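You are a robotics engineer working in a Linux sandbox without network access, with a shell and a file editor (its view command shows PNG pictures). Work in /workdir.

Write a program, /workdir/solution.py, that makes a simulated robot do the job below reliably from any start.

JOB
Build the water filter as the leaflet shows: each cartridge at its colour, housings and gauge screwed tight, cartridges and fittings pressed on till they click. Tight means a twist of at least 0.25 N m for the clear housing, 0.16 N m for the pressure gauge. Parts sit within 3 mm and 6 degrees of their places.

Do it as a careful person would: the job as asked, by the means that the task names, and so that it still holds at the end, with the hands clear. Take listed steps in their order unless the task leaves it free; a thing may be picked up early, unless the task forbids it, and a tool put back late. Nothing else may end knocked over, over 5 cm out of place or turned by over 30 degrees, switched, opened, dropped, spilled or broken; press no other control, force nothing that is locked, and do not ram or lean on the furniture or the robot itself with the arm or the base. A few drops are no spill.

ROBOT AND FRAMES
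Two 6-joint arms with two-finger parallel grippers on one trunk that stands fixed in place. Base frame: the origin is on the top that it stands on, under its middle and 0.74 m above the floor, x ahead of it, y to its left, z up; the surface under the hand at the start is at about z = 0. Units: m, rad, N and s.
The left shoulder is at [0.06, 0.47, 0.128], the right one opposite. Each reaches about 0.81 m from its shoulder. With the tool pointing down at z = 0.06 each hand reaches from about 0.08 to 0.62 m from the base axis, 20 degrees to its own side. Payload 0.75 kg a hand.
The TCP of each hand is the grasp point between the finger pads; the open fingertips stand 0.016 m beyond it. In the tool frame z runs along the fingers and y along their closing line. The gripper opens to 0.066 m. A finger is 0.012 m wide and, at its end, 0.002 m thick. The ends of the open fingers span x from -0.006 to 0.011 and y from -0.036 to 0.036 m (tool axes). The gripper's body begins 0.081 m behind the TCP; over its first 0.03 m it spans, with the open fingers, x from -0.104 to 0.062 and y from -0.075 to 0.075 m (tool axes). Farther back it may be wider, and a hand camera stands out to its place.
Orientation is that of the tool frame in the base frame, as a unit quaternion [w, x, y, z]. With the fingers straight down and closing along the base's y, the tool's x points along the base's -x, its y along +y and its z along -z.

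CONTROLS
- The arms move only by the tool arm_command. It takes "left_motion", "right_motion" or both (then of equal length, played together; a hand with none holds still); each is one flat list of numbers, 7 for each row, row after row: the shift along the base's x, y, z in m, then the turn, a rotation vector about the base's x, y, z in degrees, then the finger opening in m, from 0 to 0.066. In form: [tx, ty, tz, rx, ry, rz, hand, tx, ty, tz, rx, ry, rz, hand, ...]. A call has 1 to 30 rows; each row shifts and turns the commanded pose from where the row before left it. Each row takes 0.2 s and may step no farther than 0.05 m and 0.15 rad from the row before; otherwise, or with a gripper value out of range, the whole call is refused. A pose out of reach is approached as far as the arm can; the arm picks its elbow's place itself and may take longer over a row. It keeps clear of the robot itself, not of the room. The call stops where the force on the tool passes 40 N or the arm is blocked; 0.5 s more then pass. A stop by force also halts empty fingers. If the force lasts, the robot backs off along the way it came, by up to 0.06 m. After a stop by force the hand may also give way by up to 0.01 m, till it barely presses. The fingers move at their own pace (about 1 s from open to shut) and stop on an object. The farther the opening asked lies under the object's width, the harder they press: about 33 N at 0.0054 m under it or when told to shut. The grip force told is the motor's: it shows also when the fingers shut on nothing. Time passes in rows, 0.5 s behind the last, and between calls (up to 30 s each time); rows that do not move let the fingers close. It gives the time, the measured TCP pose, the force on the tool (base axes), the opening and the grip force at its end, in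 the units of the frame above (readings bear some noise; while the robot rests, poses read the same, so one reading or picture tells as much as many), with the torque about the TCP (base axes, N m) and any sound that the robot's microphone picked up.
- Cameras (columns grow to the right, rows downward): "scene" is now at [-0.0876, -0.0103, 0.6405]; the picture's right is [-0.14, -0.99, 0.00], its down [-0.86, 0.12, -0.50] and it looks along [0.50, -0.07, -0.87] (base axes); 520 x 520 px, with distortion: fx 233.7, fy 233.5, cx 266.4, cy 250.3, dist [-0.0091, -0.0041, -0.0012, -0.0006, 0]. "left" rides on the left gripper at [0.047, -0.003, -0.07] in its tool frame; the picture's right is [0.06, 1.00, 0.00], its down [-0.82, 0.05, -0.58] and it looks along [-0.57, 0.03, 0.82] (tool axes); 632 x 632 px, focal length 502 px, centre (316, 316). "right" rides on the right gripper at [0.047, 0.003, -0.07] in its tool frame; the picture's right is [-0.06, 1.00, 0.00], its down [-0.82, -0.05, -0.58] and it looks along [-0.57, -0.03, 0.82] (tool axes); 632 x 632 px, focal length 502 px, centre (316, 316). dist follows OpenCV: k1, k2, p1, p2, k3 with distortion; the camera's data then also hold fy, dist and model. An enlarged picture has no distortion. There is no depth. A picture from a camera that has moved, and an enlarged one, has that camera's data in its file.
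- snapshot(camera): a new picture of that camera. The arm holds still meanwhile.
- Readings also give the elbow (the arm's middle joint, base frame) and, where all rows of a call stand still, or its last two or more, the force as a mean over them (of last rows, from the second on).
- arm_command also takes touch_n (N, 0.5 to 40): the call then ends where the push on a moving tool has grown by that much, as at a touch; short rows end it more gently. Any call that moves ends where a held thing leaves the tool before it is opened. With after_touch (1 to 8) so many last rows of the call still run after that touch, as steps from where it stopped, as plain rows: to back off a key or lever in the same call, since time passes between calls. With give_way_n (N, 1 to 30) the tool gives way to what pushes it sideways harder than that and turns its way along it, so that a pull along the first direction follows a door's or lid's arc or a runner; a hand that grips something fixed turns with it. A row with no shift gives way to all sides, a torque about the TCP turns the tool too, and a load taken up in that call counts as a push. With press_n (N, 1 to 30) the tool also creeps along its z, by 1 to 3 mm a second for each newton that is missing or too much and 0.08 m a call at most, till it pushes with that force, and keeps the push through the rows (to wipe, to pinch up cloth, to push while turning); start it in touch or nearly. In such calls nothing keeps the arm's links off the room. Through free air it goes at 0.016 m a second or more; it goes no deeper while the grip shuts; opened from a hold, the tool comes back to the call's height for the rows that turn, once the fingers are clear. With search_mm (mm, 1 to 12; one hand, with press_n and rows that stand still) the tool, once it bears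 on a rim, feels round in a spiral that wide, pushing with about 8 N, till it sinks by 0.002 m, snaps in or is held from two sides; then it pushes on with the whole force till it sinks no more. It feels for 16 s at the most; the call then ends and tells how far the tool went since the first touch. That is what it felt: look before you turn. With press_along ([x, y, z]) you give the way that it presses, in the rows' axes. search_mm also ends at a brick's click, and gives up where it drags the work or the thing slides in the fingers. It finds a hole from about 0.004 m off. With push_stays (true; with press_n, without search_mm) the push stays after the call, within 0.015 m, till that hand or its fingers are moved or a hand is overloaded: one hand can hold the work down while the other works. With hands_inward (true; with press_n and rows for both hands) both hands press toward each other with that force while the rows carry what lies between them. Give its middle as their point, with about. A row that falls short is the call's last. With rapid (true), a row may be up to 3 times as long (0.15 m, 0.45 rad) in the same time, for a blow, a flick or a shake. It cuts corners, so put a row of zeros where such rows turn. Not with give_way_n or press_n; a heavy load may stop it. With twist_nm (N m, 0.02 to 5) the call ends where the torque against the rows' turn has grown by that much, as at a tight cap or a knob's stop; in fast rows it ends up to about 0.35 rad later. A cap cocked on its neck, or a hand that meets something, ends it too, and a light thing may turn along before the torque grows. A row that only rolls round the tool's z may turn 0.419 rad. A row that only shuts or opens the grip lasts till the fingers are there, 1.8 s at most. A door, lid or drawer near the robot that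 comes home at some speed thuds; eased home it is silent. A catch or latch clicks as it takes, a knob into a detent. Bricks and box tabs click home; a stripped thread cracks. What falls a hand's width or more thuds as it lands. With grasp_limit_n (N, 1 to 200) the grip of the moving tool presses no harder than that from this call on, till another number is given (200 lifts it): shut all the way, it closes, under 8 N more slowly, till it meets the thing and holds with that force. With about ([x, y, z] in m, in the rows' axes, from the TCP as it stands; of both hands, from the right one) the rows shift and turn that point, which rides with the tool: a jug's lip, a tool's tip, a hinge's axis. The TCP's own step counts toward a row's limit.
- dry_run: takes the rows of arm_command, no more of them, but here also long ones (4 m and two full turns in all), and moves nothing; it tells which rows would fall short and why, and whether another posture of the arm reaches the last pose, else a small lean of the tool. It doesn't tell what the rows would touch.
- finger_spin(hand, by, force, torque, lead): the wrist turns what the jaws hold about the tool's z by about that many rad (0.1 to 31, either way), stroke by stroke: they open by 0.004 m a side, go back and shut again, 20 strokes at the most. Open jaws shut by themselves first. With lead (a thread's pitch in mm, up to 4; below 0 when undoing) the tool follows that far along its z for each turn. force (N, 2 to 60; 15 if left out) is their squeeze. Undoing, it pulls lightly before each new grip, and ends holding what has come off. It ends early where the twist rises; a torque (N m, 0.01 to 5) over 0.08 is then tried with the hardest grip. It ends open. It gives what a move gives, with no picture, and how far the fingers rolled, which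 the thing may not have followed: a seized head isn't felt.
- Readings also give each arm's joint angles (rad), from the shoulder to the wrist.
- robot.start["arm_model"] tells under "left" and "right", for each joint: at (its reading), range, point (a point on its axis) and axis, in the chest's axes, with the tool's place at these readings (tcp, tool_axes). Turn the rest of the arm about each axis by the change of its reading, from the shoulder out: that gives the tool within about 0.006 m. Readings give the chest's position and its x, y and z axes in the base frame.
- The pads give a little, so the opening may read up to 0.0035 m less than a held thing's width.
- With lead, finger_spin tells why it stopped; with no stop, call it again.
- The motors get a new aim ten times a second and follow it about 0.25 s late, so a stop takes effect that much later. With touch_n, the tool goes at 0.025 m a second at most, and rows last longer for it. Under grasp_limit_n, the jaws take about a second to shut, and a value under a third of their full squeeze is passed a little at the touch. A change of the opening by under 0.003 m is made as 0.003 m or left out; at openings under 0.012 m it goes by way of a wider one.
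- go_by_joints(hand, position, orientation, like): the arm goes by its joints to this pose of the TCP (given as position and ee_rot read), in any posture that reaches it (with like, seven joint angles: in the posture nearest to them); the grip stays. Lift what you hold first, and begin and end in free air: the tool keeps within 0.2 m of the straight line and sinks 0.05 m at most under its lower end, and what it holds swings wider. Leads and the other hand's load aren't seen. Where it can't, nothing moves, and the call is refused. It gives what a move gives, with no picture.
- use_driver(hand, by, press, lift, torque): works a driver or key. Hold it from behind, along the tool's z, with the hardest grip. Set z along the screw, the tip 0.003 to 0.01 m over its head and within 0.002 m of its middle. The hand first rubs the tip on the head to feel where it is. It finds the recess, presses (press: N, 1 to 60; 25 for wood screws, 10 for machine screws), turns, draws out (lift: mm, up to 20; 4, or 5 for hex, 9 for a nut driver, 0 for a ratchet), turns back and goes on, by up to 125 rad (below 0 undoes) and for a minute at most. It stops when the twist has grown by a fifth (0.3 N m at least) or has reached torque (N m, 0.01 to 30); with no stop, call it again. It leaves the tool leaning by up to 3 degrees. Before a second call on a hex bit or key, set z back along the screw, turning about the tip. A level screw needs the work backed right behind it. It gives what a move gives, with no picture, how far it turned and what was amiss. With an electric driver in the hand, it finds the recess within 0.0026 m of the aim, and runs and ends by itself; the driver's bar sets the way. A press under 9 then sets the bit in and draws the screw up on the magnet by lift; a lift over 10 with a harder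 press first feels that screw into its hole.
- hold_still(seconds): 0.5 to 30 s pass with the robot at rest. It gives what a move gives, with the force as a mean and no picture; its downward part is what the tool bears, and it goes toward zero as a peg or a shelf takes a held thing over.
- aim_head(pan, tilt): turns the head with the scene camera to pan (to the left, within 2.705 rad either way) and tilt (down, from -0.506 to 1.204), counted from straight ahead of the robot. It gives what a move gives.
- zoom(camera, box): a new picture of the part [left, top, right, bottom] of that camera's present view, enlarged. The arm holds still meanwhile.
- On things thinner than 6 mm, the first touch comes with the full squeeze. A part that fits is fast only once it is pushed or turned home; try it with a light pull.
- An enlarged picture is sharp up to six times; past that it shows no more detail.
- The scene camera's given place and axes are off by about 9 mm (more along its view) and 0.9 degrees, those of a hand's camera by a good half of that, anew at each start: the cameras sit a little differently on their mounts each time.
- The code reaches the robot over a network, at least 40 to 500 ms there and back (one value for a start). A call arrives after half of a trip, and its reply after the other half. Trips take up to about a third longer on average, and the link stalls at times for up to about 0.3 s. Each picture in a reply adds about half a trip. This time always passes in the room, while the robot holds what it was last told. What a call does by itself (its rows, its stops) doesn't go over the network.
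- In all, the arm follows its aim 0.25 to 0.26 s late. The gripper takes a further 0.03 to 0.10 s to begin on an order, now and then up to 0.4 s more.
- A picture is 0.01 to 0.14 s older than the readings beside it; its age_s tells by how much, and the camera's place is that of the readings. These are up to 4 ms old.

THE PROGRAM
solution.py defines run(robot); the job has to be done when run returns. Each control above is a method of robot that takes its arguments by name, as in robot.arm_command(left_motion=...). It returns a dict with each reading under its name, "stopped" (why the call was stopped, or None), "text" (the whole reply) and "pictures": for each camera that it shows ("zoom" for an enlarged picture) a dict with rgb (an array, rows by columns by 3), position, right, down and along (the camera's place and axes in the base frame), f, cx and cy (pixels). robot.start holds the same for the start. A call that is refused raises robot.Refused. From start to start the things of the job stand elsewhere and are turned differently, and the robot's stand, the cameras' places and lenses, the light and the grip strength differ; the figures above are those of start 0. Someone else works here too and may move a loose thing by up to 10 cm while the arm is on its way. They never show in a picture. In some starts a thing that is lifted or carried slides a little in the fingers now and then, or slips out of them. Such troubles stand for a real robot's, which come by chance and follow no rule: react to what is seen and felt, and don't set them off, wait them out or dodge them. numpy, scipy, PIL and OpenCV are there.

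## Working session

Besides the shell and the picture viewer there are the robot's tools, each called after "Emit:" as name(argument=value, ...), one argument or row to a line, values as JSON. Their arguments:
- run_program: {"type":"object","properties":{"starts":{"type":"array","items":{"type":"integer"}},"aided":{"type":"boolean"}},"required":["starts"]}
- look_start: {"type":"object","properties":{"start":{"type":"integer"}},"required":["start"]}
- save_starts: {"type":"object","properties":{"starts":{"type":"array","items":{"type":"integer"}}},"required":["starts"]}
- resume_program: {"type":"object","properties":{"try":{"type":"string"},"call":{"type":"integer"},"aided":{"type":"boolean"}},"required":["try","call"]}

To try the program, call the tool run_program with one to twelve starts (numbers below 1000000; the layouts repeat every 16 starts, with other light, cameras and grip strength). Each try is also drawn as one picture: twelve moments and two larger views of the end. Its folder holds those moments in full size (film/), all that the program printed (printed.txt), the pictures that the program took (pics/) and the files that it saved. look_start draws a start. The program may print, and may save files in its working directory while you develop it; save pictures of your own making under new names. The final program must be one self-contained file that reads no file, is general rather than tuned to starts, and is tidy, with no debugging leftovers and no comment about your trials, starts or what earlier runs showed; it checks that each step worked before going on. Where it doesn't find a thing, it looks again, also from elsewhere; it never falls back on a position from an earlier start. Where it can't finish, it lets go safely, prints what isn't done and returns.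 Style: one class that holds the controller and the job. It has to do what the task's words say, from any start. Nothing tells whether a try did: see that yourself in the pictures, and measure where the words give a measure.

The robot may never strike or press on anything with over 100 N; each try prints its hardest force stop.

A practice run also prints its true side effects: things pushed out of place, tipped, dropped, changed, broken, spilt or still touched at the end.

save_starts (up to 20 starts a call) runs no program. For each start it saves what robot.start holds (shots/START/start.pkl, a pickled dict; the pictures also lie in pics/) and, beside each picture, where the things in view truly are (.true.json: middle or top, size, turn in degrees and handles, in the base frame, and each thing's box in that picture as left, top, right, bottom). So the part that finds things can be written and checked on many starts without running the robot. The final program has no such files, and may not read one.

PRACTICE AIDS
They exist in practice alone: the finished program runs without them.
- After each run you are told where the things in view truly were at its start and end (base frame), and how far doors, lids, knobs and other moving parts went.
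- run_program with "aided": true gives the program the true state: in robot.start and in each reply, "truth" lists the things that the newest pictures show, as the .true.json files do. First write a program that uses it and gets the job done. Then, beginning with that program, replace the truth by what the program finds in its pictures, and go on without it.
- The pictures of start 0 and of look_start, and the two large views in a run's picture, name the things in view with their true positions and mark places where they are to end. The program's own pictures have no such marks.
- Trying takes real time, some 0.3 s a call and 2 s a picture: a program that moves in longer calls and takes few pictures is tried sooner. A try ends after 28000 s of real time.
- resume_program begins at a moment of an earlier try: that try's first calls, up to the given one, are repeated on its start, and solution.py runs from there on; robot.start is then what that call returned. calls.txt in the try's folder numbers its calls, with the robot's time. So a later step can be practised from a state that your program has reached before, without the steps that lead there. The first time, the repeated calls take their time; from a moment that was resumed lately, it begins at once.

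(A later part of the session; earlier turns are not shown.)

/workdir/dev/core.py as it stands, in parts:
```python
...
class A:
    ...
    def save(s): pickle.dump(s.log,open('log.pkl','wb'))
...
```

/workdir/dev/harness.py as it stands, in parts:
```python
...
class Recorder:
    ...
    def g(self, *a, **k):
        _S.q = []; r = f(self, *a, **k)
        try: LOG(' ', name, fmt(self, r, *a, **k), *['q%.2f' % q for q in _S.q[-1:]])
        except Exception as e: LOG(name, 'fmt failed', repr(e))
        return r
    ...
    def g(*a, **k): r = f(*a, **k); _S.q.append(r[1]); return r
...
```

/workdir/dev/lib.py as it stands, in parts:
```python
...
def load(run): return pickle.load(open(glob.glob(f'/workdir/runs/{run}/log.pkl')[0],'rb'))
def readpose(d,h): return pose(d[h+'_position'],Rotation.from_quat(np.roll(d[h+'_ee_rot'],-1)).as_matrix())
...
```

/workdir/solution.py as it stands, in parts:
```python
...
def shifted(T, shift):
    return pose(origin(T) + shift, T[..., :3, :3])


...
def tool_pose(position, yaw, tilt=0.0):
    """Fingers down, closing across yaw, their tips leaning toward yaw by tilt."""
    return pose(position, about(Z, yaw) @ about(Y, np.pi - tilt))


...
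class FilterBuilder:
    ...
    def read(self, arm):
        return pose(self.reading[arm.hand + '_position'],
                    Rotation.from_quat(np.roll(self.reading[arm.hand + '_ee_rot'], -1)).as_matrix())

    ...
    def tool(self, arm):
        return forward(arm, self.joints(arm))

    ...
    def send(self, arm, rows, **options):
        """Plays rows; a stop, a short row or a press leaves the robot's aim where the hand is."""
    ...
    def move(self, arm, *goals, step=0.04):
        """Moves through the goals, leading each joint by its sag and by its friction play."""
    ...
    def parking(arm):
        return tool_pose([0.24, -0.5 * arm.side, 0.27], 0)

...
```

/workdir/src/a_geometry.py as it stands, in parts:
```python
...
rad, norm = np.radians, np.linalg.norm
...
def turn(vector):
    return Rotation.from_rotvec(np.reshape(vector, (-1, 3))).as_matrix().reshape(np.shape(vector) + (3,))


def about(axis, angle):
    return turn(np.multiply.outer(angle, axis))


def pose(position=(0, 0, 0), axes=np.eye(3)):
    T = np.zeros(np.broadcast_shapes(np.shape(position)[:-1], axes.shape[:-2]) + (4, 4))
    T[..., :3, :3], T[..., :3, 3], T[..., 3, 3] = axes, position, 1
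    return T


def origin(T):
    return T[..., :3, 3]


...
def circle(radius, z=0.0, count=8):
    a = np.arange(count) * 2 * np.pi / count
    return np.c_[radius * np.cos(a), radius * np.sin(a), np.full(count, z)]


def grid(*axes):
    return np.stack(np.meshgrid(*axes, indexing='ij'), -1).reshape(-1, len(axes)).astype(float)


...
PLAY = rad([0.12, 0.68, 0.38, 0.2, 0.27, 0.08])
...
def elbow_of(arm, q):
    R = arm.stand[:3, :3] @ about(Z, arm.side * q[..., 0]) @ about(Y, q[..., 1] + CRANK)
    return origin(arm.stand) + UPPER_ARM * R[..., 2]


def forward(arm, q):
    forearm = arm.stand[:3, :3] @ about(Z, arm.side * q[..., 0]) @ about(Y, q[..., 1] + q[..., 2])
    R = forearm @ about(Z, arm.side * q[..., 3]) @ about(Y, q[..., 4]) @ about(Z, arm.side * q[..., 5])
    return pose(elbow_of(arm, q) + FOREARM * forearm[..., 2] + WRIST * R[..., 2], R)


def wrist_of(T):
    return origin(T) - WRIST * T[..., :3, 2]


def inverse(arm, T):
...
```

View /workdir/dev/a.png

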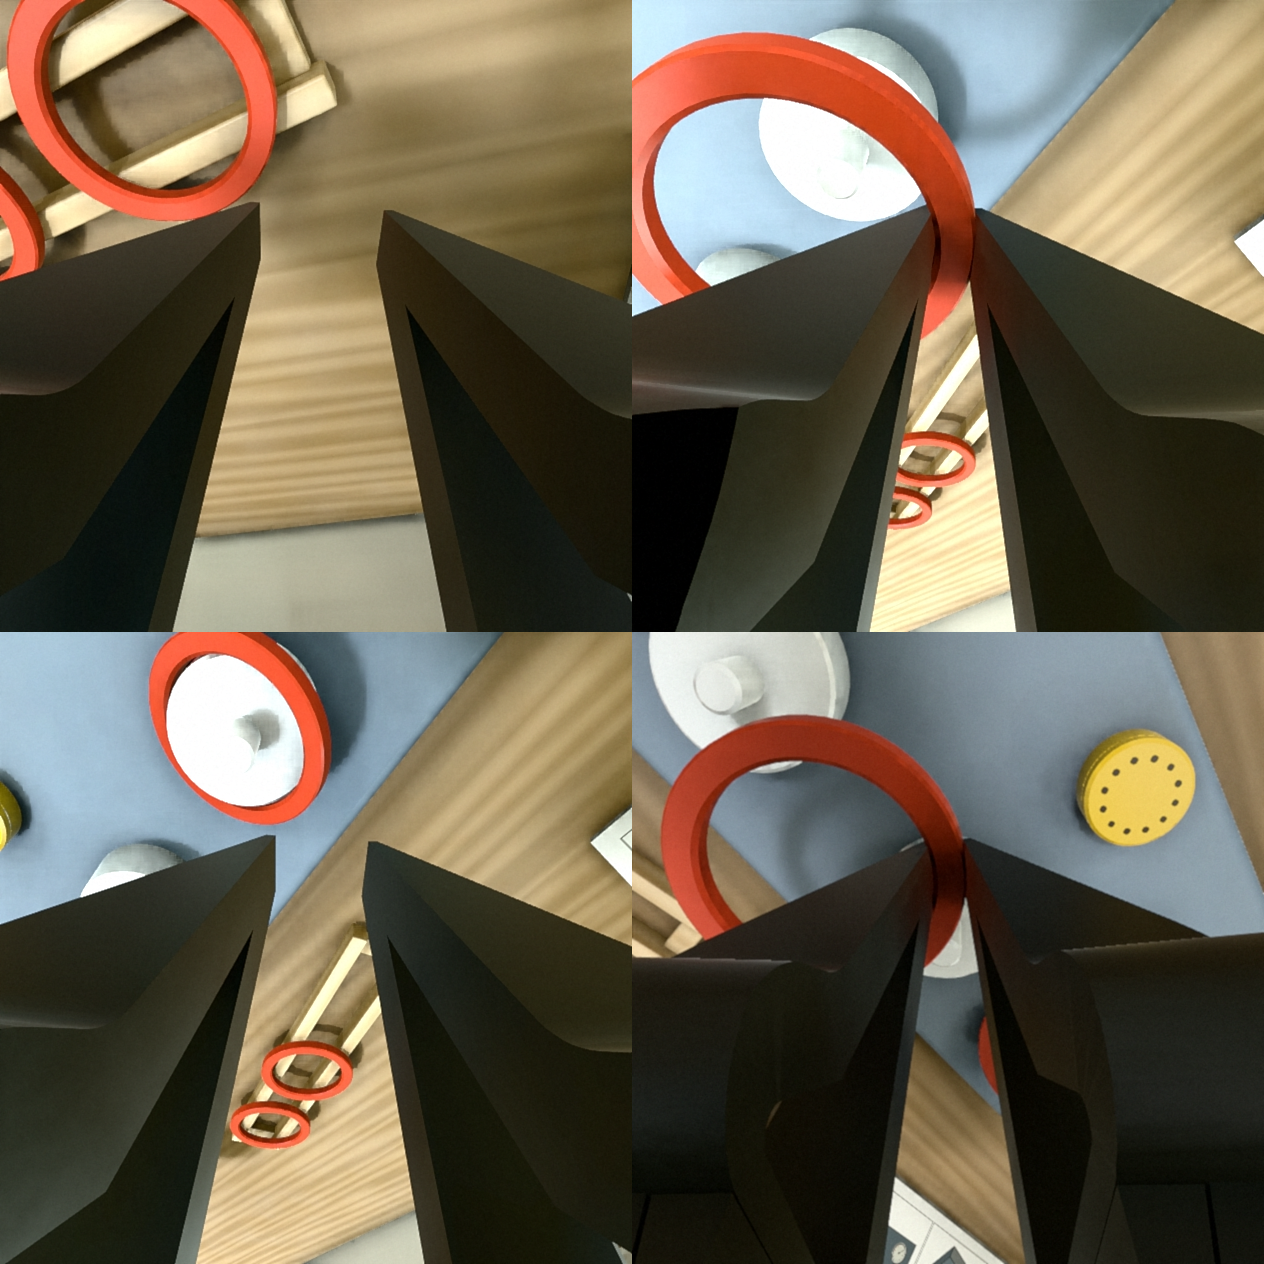

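```bash
cd /workdir; cat > dev/t20.py <<'E'
import sys;sys.path.insert(0,'/workdir/dev')
from lib import *
def track(run):
    L=load(run);st=dict(L[0][2]);aim={h:readpose(st,h) for h in('left','right')};out=[]
    A={h:SimpleNamespace(side=s,stand=pose([.06,-.47*s,.128])) for h,s in(('left',-1),('right',1))}
    for i,(n,kw,r) in enumerate(L[1:],1):
        if isinstance(r,str):continue
        prev=dict(st);st.update(r)
        for h in aim:
            if h+'_motion' in kw:
                rows=np.reshape(kw[h+'_motion'],(-1,7));a0=aim[h];tr=[inverse(A[h],a0)]
                for w in rows: aim[h]=pose(origin(aim[h])+w[:3],turn(rad(w[3:6]))@aim[h][:3,:3]);tr.append(inverse(A[h],aim[h]))
                bad=bool(r['stopped']) or 'press_n' in kw or 'out of reach' in r['text']
                if bad: aim[h]=readpose(st,h)
                out.append(SimpleNamespace(i=i,h=h,n=len(rows),bad=bad,aims=np.degrees(tr),q0=np.degrees(inverse(A[h],readpose(prev,h))),q=np.degrees(inverse(A[h],readpose(st,h))),t=st['t'],dt=st['t']-prev['t'],T=readpose(st,h),w=st[h+'_grip_width'],raw=np.degrees(st[h+'_joint angles'])))
            elif kw.get('hand')==h: aim[h]=readpose(st,h)
    return out
if __name__=='__main__':
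  a,b=int(sys.argv[2]),int(sys.argv[3])
  f=lambda v:' '.join('%6.2f'%x for x in v)
  for o in track(sys.argv[1]):
    if a<=o.i<=b: print(o.i,o.h[0],'%2d'%o.n,'B' if o.bad else ' ','%.1f'%o.dt,'dq',f(o.q-o.q0),'| lag',f(o.aims[-1]-o.q))
E
python dev/t20.py 018_start2 202 226; python dev/t20.py 018_start2 274 294
```

```text
202 l  2   1.0 dq   0.03  -0.11   0.20  -0.08  -0.17   0.05 | lag  -0.20  -1.62   2.54   0.76  -1.93   0.15
204 l  4   1.9 dq   1.13   1.15   5.69   0.80  -6.41   1.53 | lag  -0.43  -0.92   2.30   0.65  -2.10   0.13
205 l  1   0.9 dq  -0.07   0.54   0.18   0.08  -1.13   0.03 | lag  -0.49  -0.62   2.74   0.52  -2.45  -0.03
206 l  1   0.9 dq   0.01  -0.05   0.14  -0.34  -1.06   0.11 | lag  -0.58  -0.51   2.76   0.52  -2.20  -0.22
207 l  1   0.8 dq  -0.08   0.21  -0.42   0.20   0.35  -0.26 | lag  -0.59  -0.61   3.19   0.97  -1.76  -0.15
208 l  1   0.9 dq  -0.05  -0.23   0.41   0.16  -0.34   0.07 | lag  -0.55  -1.85   3.22   0.86  -2.06   0.02
209 l  1   1.1 dq  -0.43  -0.27   0.56   0.03  -0.31   0.07 | lag  -0.12  -1.58   2.65   0.83  -1.75  -0.05
210 l  2   1.0 dq   0.03  -0.19  -2.84   0.05   3.19  -0.10 | lag  -0.15  -2.02   3.13   0.82  -2.19  -0.24
211 l  5   2.0 dq  -0.05  -0.12  -8.21   0.25   9.74  -1.14 | lag  -0.13  -4.67   5.21   0.63  -3.05   0.22
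212 l 10   2.7 dq   0.71 -38.59  61.87   5.80 -27.48 -42.28 | lag   0.00  -1.39   0.77   0.69  -0.46  -0.50
213 l  2   1.0 dq   0.01  -0.04   0.06  -0.00  -0.02   0.01 | lag  -0.01  -1.35   0.71   0.70  -0.45  -0.51
215 l  3   1.8 dq   1.14   3.20  -4.26  -0.67   3.27   0.86 | lag  -0.09  -0.03  -0.06   0.45  -0.20  -0.48
216 l  3   1.4 dq  -0.03   1.58  -0.48  -0.03  -0.69  -0.52 | lag  -0.32  -0.03   0.04   0.48  -0.45  -0.26
217 l  1   0.8 dq  -0.16   0.03   0.32   0.21   0.43   0.33 | lag  -0.24  -0.06   0.57   0.40  -0.05  -0.06
218 l  1   0.9 dq   0.03   0.05  -0.53  -0.42   0.15   0.02 | lag   0.06  -0.41   0.12   0.24  -0.88  -0.04
219 l  2   1.1 dq   0.09   0.06   1.19   0.31  -1.64   0.20 | lag   0.04   0.12   0.54   0.57  -0.37  -0.24
220 l  1   0.8 dq  -0.39   0.67  -0.99   0.05   1.35  -0.87 | lag  -0.21  -0.24   0.21   0.44  -0.57  -0.13
221 l  1   0.9 dq   0.01  -0.15   0.26  -0.38  -0.84   0.41 | lag  -0.24  -1.82   1.13   0.47  -1.00  -0.11
222 l  1   0.8 dq  -0.09  -0.46   0.49   0.64  -0.16  -0.23 | lag  -0.19  -1.58   0.80   0.53  -0.19  -0.18
223 l  1   1.1 dq  -0.04   0.03  -0.09   0.11   0.27  -0.08 | lag  -0.15  -1.61   0.89   0.42  -0.46  -0.10
224 l  3   1.4 dq   0.03  -1.16  -1.66  -0.33   2.44   0.37 | lag  -0.18  -1.60   0.62   0.37  -0.59  -0.32
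225 l  3   1.3 dq  -0.22  -2.14  -2.25   0.37   4.77  -0.47 | lag  -0.17  -1.73   0.13   0.56  -0.17  -0.24
226 l  2   1.1 dq   0.01  -0.00  -0.10  -0.00   0.10   0.01 | lag  -0.18  -1.73   0.23   0.56  -0.26  -0.24
274 r  2   1.1 dq  -0.01   0.10  -0.13   0.04   0.14  -0.01 | lag   0.33  -0.52   2.10  -1.03  -1.57   0.03
276 r  4   1.8 dq  -0.74   0.18   6.08   0.45  -6.49  -1.20 | lag   0.22   0.01   1.20  -1.10  -0.96   0.51
277 r  2   1.1 dq   0.06   0.34   1.66  -0.10  -1.97   0.41 | lag   0.25   0.28   0.67  -1.39  -0.75   0.74
278 r  1   0.9 dq   0.02   0.85  -1.70  -0.45   1.01   0.41 | lag   0.21  -0.12   0.68  -1.22  -1.05   0.56
279 r  1   1.0 dq   0.00   0.06  -0.00   0.03  -0.31  -0.01 | lag   0.20  -0.17   0.68  -1.26  -0.74   0.57
280 r  2   1.2 dq  -0.01  -0.72  -0.78  -0.23   1.57   0.08 | lag   0.20  -1.53  -0.01  -1.03  -0.38   0.49
281 r  5   1.7 dq  -0.06  -0.20 -17.65   0.01  17.59   0.07 | lag   0.19  -1.14   2.55  -1.04  -1.72   0.35
282 r  8   2.3 dq  16.97  -3.99   9.67   0.57  -5.14   8.21 | lag   0.48  -2.11   1.79  -0.86  -0.87   0.20
283 r  5   1.7 dq   0.09  -0.54   2.87  -0.32  -2.39  -0.16 | lag   0.46  -2.26   2.24  -0.95  -1.37   0.04
284 r  2   1.0 dq  -0.04  -0.07   0.08   0.10  -0.08  -0.04 | lag   0.50  -2.20   2.16  -1.04  -1.29   0.08
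286 r 10   3.4 dq  25.91   1.30   6.72  -1.44  -9.80  -4.15 | lag   0.60   0.31  -0.15  -1.00  -0.40   0.43
287 r  5   1.7 dq   0.21   2.50   1.49   0.01  -4.33   0.08 | lag   0.54   0.49   0.26  -0.88  -0.15   0.85
288 r  2   1.1 dq  -0.02   0.83   1.00   0.06  -1.11   0.44 | lag   0.45   0.52   0.15  -0.93  -0.36   0.87
289 r  1   0.8 dq   0.02   0.18  -0.36  -0.09  -0.06   0.21 | lag   0.38   0.63  -0.41  -1.01  -0.53   0.70
290 r  1   0.9 dq   0.01   0.02  -0.05  -0.00   0.02   0.01 | lag   0.30   0.71   0.60  -0.92  -0.72   0.36
291 r  1   0.8 dq  -0.00   0.03  -0.05   0.00   0.02  -0.16 | lag   0.24   0.77   0.89  -0.84  -0.94   0.34
292 r  1   1.1 dq  -0.64  -0.09   0.15  -0.23  -0.14  -0.18 | lag   0.88   0.86   0.74  -0.61  -0.80   0.51
293 r  3   1.3 dq   0.67  -0.04  -0.98   0.46   1.99  -0.08 | lag   0.48  -1.43  -0.17  -0.86  -0.16   0.74
294 r  4   1.4 dq  -0.04  -2.17  -6.15  -0.34   7.83   0.04 | lag   0.59  -2.20   0.88  -1.13  -0.84   0.90
```

```bash
cd /workdir; python - <<'E'
import sys;sys.path.insert(0,'dev')
from t20 import *
L=load('018_start2')
r=L[215][2];print({k:v for k,v in r.items() if k not in('pictures','text','truth')});print(r['text'][:900])
for run in('018_start2','018_start4','018_start7'):
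    O=track(run);print(run,[(o.i,o.h[0]) for o in O if o.bad][:14])
E
sed -n 1,40p dev/lag.py | cut -c1-220
```

```text
{'stopped': None, 't': 456.2, 'left_position': [0.3483, 0.0831, 0.116], 'left_ee_rot': [0.084, 0.5, 0.862, -0.028], 'left_ft_force': [-2.6, 2.8, -1.2], 'left_wrist_torque': [-0.11, -0.03, 0.02], 'left_grip_width': 0.0059, 'left_grip_force': 29.3, 'left_joint angles': [0.937, 0.347, 0.0, 1.485, -0.017, 1.136, -0.11], 'left_elbow': [0.154, 0.3431, 0.3901], 'right_position': [0.2436, -0.4963, 0.2809], 'right_ee_rot': [0.023, 0.008, 1.0, 0.018], 'right_ft_force': [-0.1, 1.6, 0.6], 'right_wrist_torque': [-0.01, 0.02, 0.0], 'right_grip_width': 0.0538, 'right_grip_force': 0.1, 'right_joint angles': [-0.188, -0.581, 0.0, 1.92, 0.044, 1.763, -0.164], 'right_elbow': [-0.0529, -0.448, 0.4121], "left joints allow a turn about the tool's z of": [2.793, -3.142], 'chest position': [0.0001, -0.0001, 0.1282], 'chest axes': [[1.0, 0.0, 0.0], [0.0, 1.0, 0.0], [0.0, 0.0, 1.0]], 'head pan, tilt': [0.0, 1.051]}
t: 456.2
left_position: [0.3483, 0.0831, 0.116]
left_ee_rot: [0.084, 0.5, 0.862, -0.028]
left_ft_force: [-2.6, 2.8, -1.2]
left_wrist_torque: [-0.11, -0.03, 0.02]
left_grip_width: 0.0059
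left_grip_force: 29.3
left_joint angles: [0.937, 0.347, 0.0, 1.485, -0.017, 1.136, -0.11]
left_elbow: [0.154, 0.3431, 0.3901]
right_position: [0.2436, -0.4963, 0.2809]
right_ee_rot: [0.023, 0.008, 1.0, 0.018]
right_ft_force: [-0.1, 1.6, 0.6]
right_wrist_torque: [-0.01, 0.02, 0.0]
right_grip_width: 0.0538
right_grip_force: 0.1
right_joint angles: [-0.188, -0.581, 0.0, 1.92, 0.044, 1.763, -0.164]
right_elbow: [-0.0529, -0.448, 0.4121]
left joints allow a turn about the tool's z of: [2.793, -3.142]
chest position: [0.0001, -0.0001, 0.1282]
chest axes: [[1.0, 0.0, 0.0], [0.0, 1.0, 0.0], [0.0, 0.0, 1.0]]
head pan, tilt: [0.0, 1.051]
018_start2 [(95, 'l'), (138, 'r'), (167, 'r'), (192, 'l'), (235, 'l'), (247, 'l'), (257, 'l'), (263, 'l'), (347, 'l'), (351, 'l'), (355, 'l'), (359, 'l'), (363, 'l'), (367, 'l')]
018_start4 [(78, 'l'), (118, 'r'), (132, 'r'), (159, 'l'), (317, 'l'), (329, 'l'), (339, 'l'), (341, 'l'), (385, 'r'), (390, 'r'), (394, 'r'), (398, 'r'), (403, 'r'), (407, 'r')]
018_start7 [(80, 'l'), (119, 'r'), (145, 'l'), (172, 'l'), (217, 'l'), (219, 'l'), (226, 'l'), (237, 'l'), (256, 'r'), (257, 'r'), (258, 'r'), (259, 'r'), (260, 'r'), (261, 'r')]
import sys; sys.path.insert(0,'dev')
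from core import *
log=pickle.load(open(sys.argv[1]+'/log.pkl','rb')); h=sys.argv[2]; C=None; qp=0
for n,name,kw,d in log:
    if h+'_ee_rot' not in d: continue
    w,x,y,z=d[h+'_ee_rot'];T=pose(d[h+'_position'],Rot.from_quat([x,y,z,w]).as_matrix()); q=ik(h,T)
    if name=='go_by_joints' and kw['hand']==h:
        w,x,y,z=kw['orientation'];C=pose(kw['position'],Rot.from_quat([x,y,z,w]).as_matrix()); print(n,'GO',(1000*(T[:3,3]-C[:3,3])).round(1),d['t'],[l for l in d['text'].split('\n') if not l.startswith(('t:','left_','ri
    if name!='arm_command' or h+'_motion' not in kw: continue
    if d['stopped'] or 'out of reach' in d['text']: C=T.copy(); qp=q; print(n,'reset'); continue
    if C is None: continue
    rows=np.reshape(kw[h+'_motion'],(-1,7))
    for r in rows:
        C[:3,3]+=r[:3]; C[:3,:3]=Rot.from_rotvec(rad(r[3:6])).as_matrix()@C[:3,:3]
    qc=ik(h,C)
    print(n,len(rows),np.degrees(q[1:3]).round(0),'dq',np.degrees(q-qp)[:5].round(1),'lag',np.degrees(qc-q).round(2)[:5],(1000*(C-T)[:3,3]).round(1),d[h+'_ft_force']); qp=q
```

```bash
cd /workdir; cat > dev/t21.py <<'E'
from t20 import *
import sys
def gravity(arm,q):
    """joint torques of unit masses at a few places (6 x nfeat)"""
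    def U(q):
        T=forward(arm,q);e=elbow_of(arm,q);w=wrist_of(T)
        up=arm.stand[:3,:3]@about(Z,arm.side*q[...,0])@about(Y,q[...,1])
        return np.stack([e[...,2],.3*up[...,2,2],w[...,2]-e[...,2],.2*T[...,2,2],.02*T[...,2,0]],-1)
    return np.stack([(U(q+1e-5*np.eye(6)[j])-U(q))/1e-5 for j in range(6)],-2)
def segs(run,h):
    O=[o for o in track(run) if o.h==h];out=[[]]
    for o in O:
        if o.bad: out.append([])
        else: out[-1].append(o)
    return out
def sim(arm,seg,d,play,g):
    A=np.vstack([o.aims[1:] for o in seg]);idx=np.cumsum([len(o.aims)-1 for o in seg])-1
    T=forward(arm,rad(A));u=inverse(arm,pose(origin(T)+d[:3],turn(d[3:])@T[:,:3,:3]))
    G=gravity(arm,u)@g[:5];u=u-G*np.r_[1,1,g[5],g[6],g[7],1]
    q=rad(seg[0].q0);Q=[]
    for v in u: q=np.clip(q,v-play,v+play);Q.append(q)
    return np.degrees(np.array(Q)[idx])
if __name__=='__main__':
  for run in sys.argv[1:]:
    for h,s in(('left',-1),('right',1)):
        arm=SimpleNamespace(side=s,stand=pose([.06,-.47*s,.128]));seg=segs(run,h)[0];Q=np.array([o.q for o in seg])
        f=lambda x:np.r_[(sim(arm,seg,x[:6],x[6:12],x[12:])-Q).ravel(),.01*(x[17:]-1)]
        x=least_squares(f,np.r_[np.zeros(6),PLAY,.02,0,.02,.02,0,1,1,1],loss='soft_l1',f_scale=.05,x_scale=np.r_[[.01]*17,1,1,1]).x
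        r=f(x)[:-3].reshape(-1,6)
        print(run,h,len(seg),'d',(x[:3]*1e3).round(1),np.degrees(x[3:6]).round(2),'play',np.degrees(x[6:12]).round(2),'g',x[12:].round(3),'\n   res',np.median(abs(r),0).round(2),np.percentile(abs(r),90,axis=0).round(2))
E
cd dev; python t21.py 018_start2 018_start4 018_start7 017_start24 017_start30
```

```text
018_start2 left 36 d [-1.7 -1.5  6. ] [-0.68  0.12 -0.44] play [-0.39  0.61  0.48  0.18  0.02 -0.  ] g [0.024 0.003 0.026 0.02  0.    1.313 1.065 1.141] 
   res [0.16 0.21 0.25 0.23 0.74 0.2 ] [0.7  0.96 0.92 1.06 1.16 0.57]
018_start2 right 46 d [-0.2 -1.1 11. ] [0.71 0.46 0.05] play [ 0.03  0.51  0.23  0.19 -1.01  0.01] g [ 0.055  0.041  0.023 -0.002 -0.021  2.89   1.944  0.635] 
   res [0.18 0.26 0.33 0.25 0.34 0.25] [0.47 0.59 0.85 0.96 1.32 0.65]
018_start4 left 28 d [-1.  -0.3  4.2] [-0.44  0.14 -0.32] play [0.26 0.69 0.46 0.05 0.03 0.  ] g [ 0.042  0.029  0.021  0.021  0.05   1.692 -1.731  4.71 ] 
   res [0.14 0.16 0.19 0.08 0.23 0.11] [0.49 0.38 0.5  0.34 0.5  0.58]
018_start4 right 39 d [-0.9 -0.2 14.3] [ 1.07  0.07 -0.01] play [ 0.07  0.65  0.42  0.23 -0.8   0.1 ] g [ 0.051  0.055  0.037  0.005  0.052  2.644  0.29  13.1  ] 
   res [0.2  0.31 0.25 0.35 0.45 0.17] [0.48 0.8  1.53 0.87 1.84 0.52]
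018_start7 left 30 d [2.4 0.1 8.4] [-0.56  0.19  0.07] play [0.16 0.99 0.51 0.28 0.19 0.2 ] g [  0.047   0.075   0.006  -0.004  -0.08    8.151  -5.459 -11.445] 
   res [0.09 0.25 0.24 0.16 0.21 0.13] [0.61 0.64 0.59 0.8  0.76 0.41]
018_start7 right 37 d [-0.4 -2.1 11.1] [ 1.11  0.64 -0.16] play [ 0.09  0.28  0.06  0.05 -0.    0.09] g [ 0.094  0.015  0.015  0.014 -0.088  3.512  3.463 -7.71 ] 
   res [0.2  0.29 0.31 0.18 0.47 0.21] [0.75 1.01 1.66 1.55 1.54 0.52]
017_start24 left 30 d [ 0.2 -0.   2.6] [-0.57  0.27 -0.04] play [ 0.04  0.4   0.38  0.07  0.14 -0.  ] g [0.033 0.017 0.012 0.017 0.004 2.223 0.644 1.586] 
   res [0.17 0.21 0.19 0.16 0.19 0.18] [0.48 0.67 1.08 1.46 0.73 0.44]
017_start24 right 25 d [-0.2  0.3  7.8] [ 0.47  0.21 -0.49] play [-0.19  0.45  0.37  0.12  0.32 -0.43] g [0.02  0.    0.018 0.02  0.    0.646 0.967 1.037] 
   res [0.32 0.4  0.62 0.68 0.22 0.25] [1.19 1.11 1.11 1.69 1.61 2.41]
017_start30 left 31 d [-0.1  0.5  3.3] [-0.51  0.67  0.08] play [0.2  0.39 0.35 0.55 0.67 0.07] g [0.027 0.006 0.029 0.022 0.002 1.409 0.91  1.702] 
   res [0.28 0.49 0.44 0.51 0.32 0.27] [0.67 0.8  1.01 1.43 1.62 3.83]
017_start30 right 27 d [-0.9 -2.9  5.6] [-0.41 -0.04 -0.15] play [0.12 0.56 0.39 0.14 0.36 0.13] g [ 0.221 -0.167  0.022 -0.037  0.721 -1.448  1.213  1.433] 
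   res [0.16 0.1  0.2  0.1  0.17 0.21] [0.49 0.33 0.55 0.26 0.48 0.6 ]
```

```bash
cd /workdir/dev; sed -i 's/turn(d\[3:\])@T\[:,:3,:3\]/T[:,:3,:3]@turn(d[3:])/' t21.py; python t21.py 018_start2 018_start4 018_start7 017_start24 017_start30
```

```text
018_start2 left 36 d [-0.4  0.4  6.3] [ 0.74 -0.81  0.  ] play [0.12 0.67 0.38 0.09 0.09 0.1 ] g [ 0.158 -0.098  0.015  0.009 -0.024  1.284 10.759  3.952] 
   res [0.08 0.09 0.13 0.06 0.09 0.13] [0.21 0.22 0.3  0.19 0.33 0.25]
018_start2 right 46 d [-0.2 -0.5  8.3] [-0.96 -0.57  0.03] play [0.09 0.56 0.32 0.05 0.07 0.13] g [ 0.174 -0.111  0.007  0.005  0.004  4.311 24.665  8.827] 
   res [0.12 0.18 0.07 0.05 0.05 0.1 ] [0.21 0.31 0.3  0.19 0.27 0.29]
018_start4 left 28 d [ 1.2 -0.3  6.1] [ 0.38 -0.86  0.09] play [0.12 0.68 0.31 0.06 0.1  0.09] g [-0.639  0.744  0.146  0.074 -0.037  0.304  1.407  1.072] 
   res [0.08 0.08 0.17 0.05 0.09 0.04] [0.18 0.24 0.38 0.14 0.27 0.23]
018_start4 right 39 d [-1.2 -0.1  9.8] [-1.1  -0.7   0.01] play [0.17 0.69 0.46 0.16 0.19 0.11] g [ 0.084 -0.003  0.02   0.006 -0.158  1.042 -0.368 -1.814] 
   res [0.07 0.08 0.1  0.07 0.15 0.09] [0.27 0.32 0.33 0.18 0.38 0.28]
018_start7 left 30 d [ 0.8 -0.   5.5] [ 0.65 -0.6  -0.03] play [0.21 0.7  0.38 0.13 0.17 0.22] g [ 0.085  0.01   0.011  0.025 -0.05   1.643 -0.19   0.282] 
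   res [0.08 0.1  0.09 0.06 0.14 0.08] [0.2  0.32 0.44 0.17 0.44 0.23]
018_start7 right 37 d [-1.5 -2.   8.4] [-1.23 -0.52  0.1 ] play [0.12 0.41 0.38 0.07 0.15 0.09] g [ 0.026 -0.005  0.033  0.01  -0.012  0.764  3.178  1.405] 
   res [0.08 0.2  0.15 0.07 0.17 0.14] [0.17 0.43 0.62 0.23 0.45 0.34]
017_start24 left 30 d [-0.2  0.6  3.2] [ 0.6  -0.8  -0.03] play [0.17 0.42 0.37 0.05 0.03 0.2 ] g [ 0.144 -0.123  0.007  0.006 -0.031  1.289  5.784 10.396] 
   res [0.07 0.11 0.09 0.07 0.08 0.13] [0.26 0.29 0.31 0.35 0.21 0.34]
017_start24 right 25 d [-1.6  1.5  9.2] [-1.19 -0.72 -0.11] play [-0.3   0.32  0.5   0.    0.19  0.02] g [ 0.087 -0.087  0.019  0.008 -0.006  1.261  7.516 14.218] 
   res [0.07 0.07 0.12 0.09 0.08 0.18] [0.57 0.22 0.46 0.21 0.17 2.84]
017_start30 left 31 d [0.1 1.4 3.1] [ 0.47 -0.64 -0.07] play [0.13 0.5  0.42 0.01 0.15 0.12] g [0.034 0.012 0.032 0.026 0.013 0.375 4.765 3.9  ] 
   res [0.21 0.15 0.2  0.05 0.1  0.11] [0.98 0.52 0.7  0.19 0.42 4.69]
017_start30 right 27 d [ 0.6 -0.6  6.2] [ 0.28 -0.86  0.06] play [0.13 0.7  0.28 0.1  0.21 0.2 ] g [ 0.161 -0.083  0.007  0.005  0.006  3.258 10.705  9.014] 
   res [0.04 0.07 0.1  0.08 0.15 0.16] [0.15 0.3  0.45 0.24 0.39 0.34]
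```

```bash
cd /workdir; cat > dev/x1.py <<'E'
def _build(self):
    rng=np.random.default_rng(0)
    for arm in self.arms:
        self.move(arm, shifted(self.tool(arm), max(0.26 - self.tool(arm)[2, 3], 0) * Z), self.parking(arm))
    arm=self.arms[1]
    def step(dq,rows=1):
        q=inverse(arm.told,arm.aim)+dq;T=forward(arm.told,q)
        row=[*(origin(T)-origin(arm.aim))/rows,*np.degrees(Rotation.from_matrix(T[:3,:3]@arm.aim[:3,:3].T).as_rotvec())/rows,arm.opening]
        arm.aim=T;self.send(arm,[row]*rows)
    self.move(arm,tool_pose([.33,-.08,.22],1.2,.1))
    for s,n in((1,22),(-1,26),(1,22)):
        for _ in range(n): step(rad(.1)*s*np.ones(6))
    for _ in range(40): step(rad(rng.normal(0,1,6)*[.3,.9,.6,.4,.4,.3]))
    for _ in range(30): step(rad(rng.normal(0,1,6)*[.3,.9,.6,.4,.4,.3]),4)
FilterBuilder.build=_build
E
cat > dev/mk.sh <<'E'
#!/bin/bash
# mk.sh [extra python lines] [experiment file] -> dev solution with harness
cd /workdir; (cat src/*.py; echo; echo "$1"; cat dev/harness.py; [ -n "$2" ] && cat "$2") > solution.py; python -c "import ast;ast.parse(open('/workdir/solution.py').read())" && wc -l solution.py
E
dev/mk.sh "" dev/x1.py
```

```text
1392 solution.py
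```

Emit:
run_program(
  starts=[2,4],
  aided=true,
)

```text
start 2: the program ran to its end; ended at 150 s after 143 calls; force stops 0; side effects: none; picture: runs/019_start2/film.png
truly, at the start (base frame, m): red seal ring middle [0.449, -0.014, 0.015], turned -78.0 degrees; red seal ring middle [0.464, -0.084, 0.015], turned -78.0 degrees; red seal ring middle [0.479, -0.155, 0.015], turned -78.0 degrees; white cartridge middle [0.213, 0.296, 0.044], turned 139.0 degrees; clear housing middle [0.116, -0.274, 0.064], turned 18.0 degrees; black cartridge middle [0.095, 0.18, 0.044], turned -46.0 degrees; clear housing middle [0.295, -0.295, 0.064], turned -19.0 degrees; green cartridge middle [0.31, 0.26, 0.044], turned -154.0 degrees; clear housing middle [0.438, -0.252, 0.064], turned 136.0 degrees; inlet elbow middle [0.394, 0.263, 0.018], turned 179.0 degrees; blue knob middle [0.375, -0.394, 0.014], turned 100.0 degrees; swan neck spout middle [0.085, -0.098, 0.07], turned 148.0 degrees; yellow month wheel middle [0.132, 0.044, 0.007], turned 42.0 degrees; pressure gauge middle [0.422, 0.429, 0.017], turned -165.0 degrees; filter base middle [0.315, 0.0, 0.035], turned -90.0 degrees; ring rest middle [0.464, -0.084, 0.006], turned -78.0 degrees
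truly, at the end (base frame, m): red seal ring middle [0.449, -0.014, 0.015], turned -78.0 degrees; red seal ring middle [0.464, -0.084, 0.015], turned -78.0 degrees; red seal ring middle [0.479, -0.155, 0.015], turned -78.0 degrees; white cartridge middle [0.213, 0.296, 0.044], turned 139.0 degrees; clear housing middle [0.116, -0.274, 0.064], turned 18.0 degrees; black cartridge middle [0.095, 0.18, 0.044], turned -46.0 degrees; clear housing middle [0.295, -0.295, 0.064], turned -19.0 degrees; green cartridge middle [0.31, 0.26, 0.044], turned -154.0 degrees; clear housing middle [0.438, -0.252, 0.064], turned 136.0 degrees; inlet elbow middle [0.394, 0.263, 0.018], turned 179.0 degrees; blue knob middle [0.375, -0.394, 0.014], turned 100.0 degrees; swan neck spout middle [0.085, -0.098, 0.07], turned 148.0 degrees; yellow month wheel middle [0.132, 0.044, 0.007], turned 42.0 degrees; pressure gauge middle [0.422, 0.429, 0.017], turned -165.0 degrees; filter base middle [0.315, 0.0, 0.035], turned -90.0 degrees; ring rest middle [0.464, -0.084, 0.006], turned -78.0 degrees
cpu 0

start 4: the program ran to its end; ended at 147 s after 143 calls; force stops 0; side effects: none; picture: runs/019_start4/film.png
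truly, at the start (base frame, m): red seal ring middle [0.54, -0.013, 0.015], turned -93.0 degrees; red seal ring middle [0.536, -0.084, 0.015], turned -93.0 degrees; red seal ring middle [0.531, -0.156, 0.015], turned -93.0 degrees; white cartridge middle [0.331, 0.273, 0.044], turned -148.0 degrees; clear housing middle [0.207, -0.241, 0.064], turned -25.0 degrees; black cartridge middle [0.256, 0.207, 0.044], turned -44.0 degrees; clear housing middle [0.26, -0.343, 0.064], turned -61.0 degrees; green cartridge middle [0.445, 0.196, 0.044], turned 124.0 degrees; clear housing middle [0.498, -0.248, 0.064], turned -87.0 degrees; inlet elbow middle [0.207, 0.397, 0.018], turned -48.0 degrees; blue knob middle [0.425, -0.465, 0.014], turned -32.0 degrees; swan neck spout middle [0.393, -0.311, 0.07], turned 117.0 degrees; yellow month wheel middle [0.185, 0.296, 0.007], turned -155.0 degrees; pressure gauge middle [0.479, 0.384, 0.017], turned -106.0 degrees; filter base middle [0.365, -0.05, 0.035], turned -90.0 degrees; ring rest middle [0.536, -0.084, 0.006], turned -93.0 degrees
truly, at the end (base frame, m): white cartridge middle [0.331, 0.273, 0.044], turned -148.0 degrees; clear housing middle [0.207, -0.241, 0.064], turned -25.0 degrees; black cartridge middle [0.256, 0.207, 0.044], turned -44.0 degrees; clear housing middle [0.26, -0.343, 0.064], turned -61.0 degrees; green cartridge middle [0.445, 0.196, 0.044], turned 124.0 degrees; clear housing middle [0.498, -0.248, 0.064], turned -87.0 degrees; inlet elbow middle [0.207, 0.397, 0.018], turned -48.0 degrees; swan neck spout middle [0.393, -0.311, 0.07], turned 117.0 degrees; yellow month wheel middle [0.185, 0.296, 0.007], turned -155.0 degrees; pressure gauge middle [0.479, 0.384, 0.017], turned -106.0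 degrees; filter base middle [0.365, -0.05, 0.035], turned -90.0 degrees; leaflet middle [0.629, 0.27, 0.133], turned -90.0 degrees
cpu 0
```

```bash
cd /workdir/dev; cat > t22.py <<'E'
from t20 import *
import matplotlib;matplotlib.use('Agg');import matplotlib.pyplot as plt
fig,ax=plt.subplots(6,2,figsize=(16,12))
for c,run in enumerate(('019_start2','019_start4')):
    O=[o for o in track(run) if o.h=='right'][2:]
    A=np.array([o.aims[-1] for o in O]);Q=np.array([o.raw[[0,1,3,4,5,6]] for o in O]);Q2=np.array([o.q for o in O])
    for j in range(6):
        ax[j,c].plot(A[:,j]-A[0,j],'k.-',lw=.5,ms=2);ax[j,c].plot(Q[:,j]-Q[0,j],'r.-',lw=.5,ms=3);ax[j,c].plot(Q2[:,j]-Q2[0,j],'b-',lw=.5);ax[j,c].grid()
plt.tight_layout();plt.savefig('a.png',dpi=90)
E
python t22.py
```

```text
Traceback (most recent call last):
  File "/workdir/dev/t22.py", line 2, in <module>
    import matplotlib;matplotlib.use('Agg');import matplotlib.pyplot as plt
    ^^^^^^^^^^^^^^^^^
ModuleNotFoundError: No module named 'matplotlib'
```

View /workdir/dev/a.png

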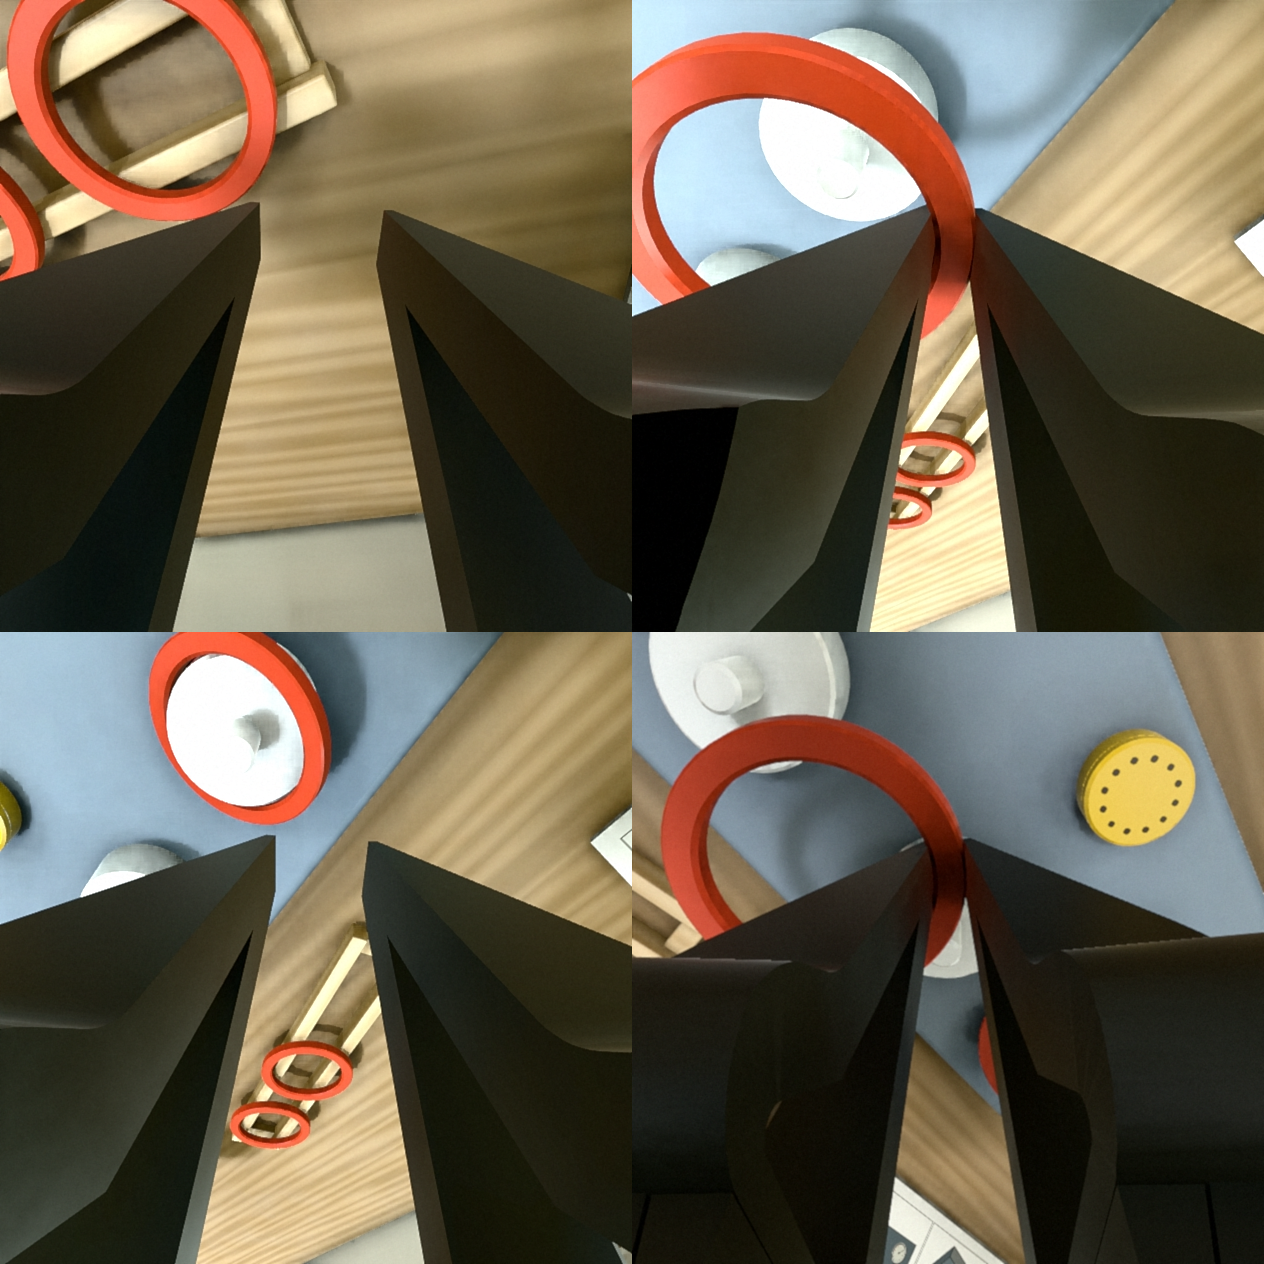

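```bash
cd /workdir/dev; cat >> lib.py <<'E'
def plot(series,w=750,h=190,grid_=.5):
    im=np.full((h,w,3),255,'u1');lo=min(np.min(s) for s,_ in series)-.05;hi=max(np.max(s) for s,_ in series)+.05
    Y_=lambda v:((hi-np.asarray(v))/(hi-lo)*(h-1)).astype(int)
    for g in np.arange(np.ceil(lo/grid_)*grid_,hi,grid_): cv2.line(im,(0,int(Y_(g))),(w,int(Y_(g))),(215,215,215),1)
    for s,c in series:
        P=np.c_[np.linspace(3,w-3,len(s)).astype(int),Y_(s)];cv2.polylines(im,[P.astype('i4')],False,c,1,cv2.LINE_AA)
        for p in P: cv2.circle(im,tuple(p.tolist()),1,c,-1)
    cv2.rectangle(im,(0,0),(w-1,h-1),(0,0,0),1);return im
E
cat > t22.py <<'E'
from t20 import *
cols=[]
for c,run in enumerate(('019_start2','019_start4')):
    O=[o for o in track(run) if o.h=='right'][2:]
    A=np.array([o.aims[-1] for o in O]);Q=np.array([o.raw[[0,1,3,4,5,6]] for o in O]);Q2=np.array([o.q for o in O])
    cols.append(np.vstack([plot([(A[:,j]-A[0,j],(0,0,0)),(Q[:,j]-Q[0,j],(255,0,0)),(Q2[:,j]-Q2[0,j],(0,0,255))]) for j in range(6)]))
Image.fromarray(np.hstack(cols)).save('a.png')
E
python t22.py
```

```text
(no output)
```

View /workdir/dev/a.png

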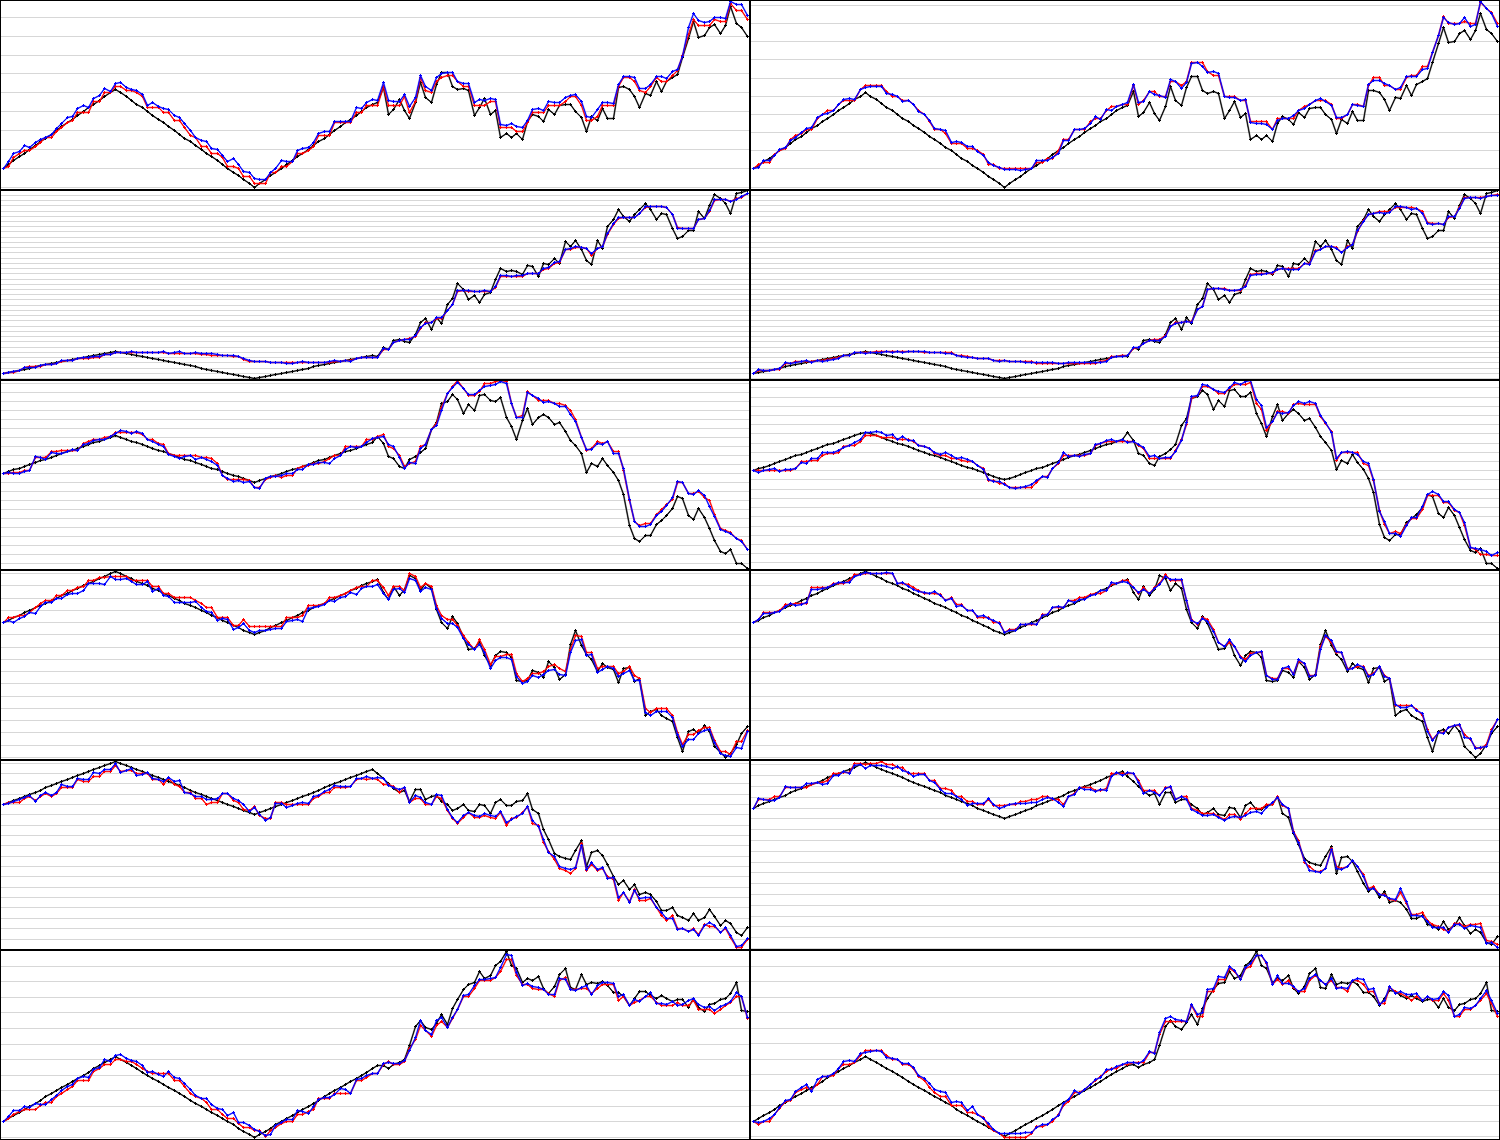

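```bash
cd /workdir/dev; cat > t23.py <<'E'
from t20 import *
arm=SimpleNamespace(side=1,stand=pose([.06,-.47,.128]))
cols=[]
for c,run in enumerate(('019_start2','019_start4')):
    O=[o for o in track(run) if o.h=='right'][2:]
    A=np.array([o.aims[-1] for o in O]);Q=np.array([o.q for o in O])
    def sim(x):
        q=Q[0];out=[]
        for a in A:
            u=a-x[:6]-np.r_[0,x[12:15]*(a[2]-A[0,2])*.01+x[15:18]*(a[1]-A[0,1])*.01,0,0][[0,1,2,5,3,4]];q=np.clip(q,u-x[6:12],u+x[6:12]);out.append(q)
        return np.array(out)
    x=least_squares(lambda x:(sim(x)-Q).ravel(),np.r_[(A-Q).mean(0),np.degrees(PLAY),np.zeros(6)]).x
    M=sim(x);print(run,'play',x[6:12].round(2),'res',(Q-M).std(0).round(2));print(np.corrcoef((Q-M).T).round(1))
    Tq,Tm=forward(arm,rad(Q)),forward(arm,rad(M));B=about(Z,-rad(Q[:,0]))
    e=np.einsum('nij,nj->ni',B,origin(Tq)-origin(Tm))*1e3;r=np.degrees(np.einsum('nij,nj->ni',B,Rotation.from_matrix(Tq[:,:3,:3]@Tm[:,:3,:3].transpose(0,2,1)).as_rotvec()))
    print('cart',e.std(0),np.diff(e[:70],axis=0).std(0),np.diff(e[70:110],axis=0).std(0),np.diff(e[110:],axis=0).std(0),r.std(0))
    cols.append(np.vstack([plot([(e[:,j],(255,0,0))],h=130) for j in range(3)]+[plot([(r[:,j],(0,0,255))],h=90,grid_=.1) for j in range(3)]))
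Image.fromarray(np.hstack(cols)).save('a.png')
E
python t23.py
```

```text
019_start2 play [0.11 0.76 0.2  0.11 0.14 0.11] res [0.09 0.11 0.23 0.12 0.19 0.17]
[[ 1.   0.  -0.  -0.5  0.1  0.1]
 [ 0.   1.  -0.5 -0.   0.4  0.1]
 [-0.  -0.5  1.  -0.1 -0.6 -0.1]
 [-0.5 -0.  -0.1  1.   0.  -0.3]
 [ 0.1  0.4 -0.6  0.   1.   0.1]
 [ 0.1  0.1 -0.1 -0.3  0.1  1. ]]
cart [0.7129 0.6574 1.0845] [0.5888 0.6054 0.9332] [1.1974 0.761  1.6962] [0.7755 0.6274 1.0128] [0.1229 0.1982 0.179 ]
019_start4 play [0.17 0.75 0.31 0.15 0.17 0.1 ] res [0.1  0.14 0.26 0.12 0.2  0.18]
[[ 1.  -0.1  0.2 -0.3 -0.2  0.4]
 [-0.1  1.  -0.4 -0.   0.6  0.1]
 [ 0.2 -0.4  1.  -0.  -0.7  0.2]
 [-0.3 -0.  -0.   1.  -0.  -0.3]
 [-0.2  0.6 -0.7 -0.   1.  -0.1]
 [ 0.4  0.1  0.2 -0.3 -0.1  1. ]]
cart [0.6589 0.8183 1.427 ] [0.4385 0.6479 0.9465] [0.8737 0.6113 1.2696] [0.7709 0.807  1.704 ] [0.125  0.2348 0.1703]
```

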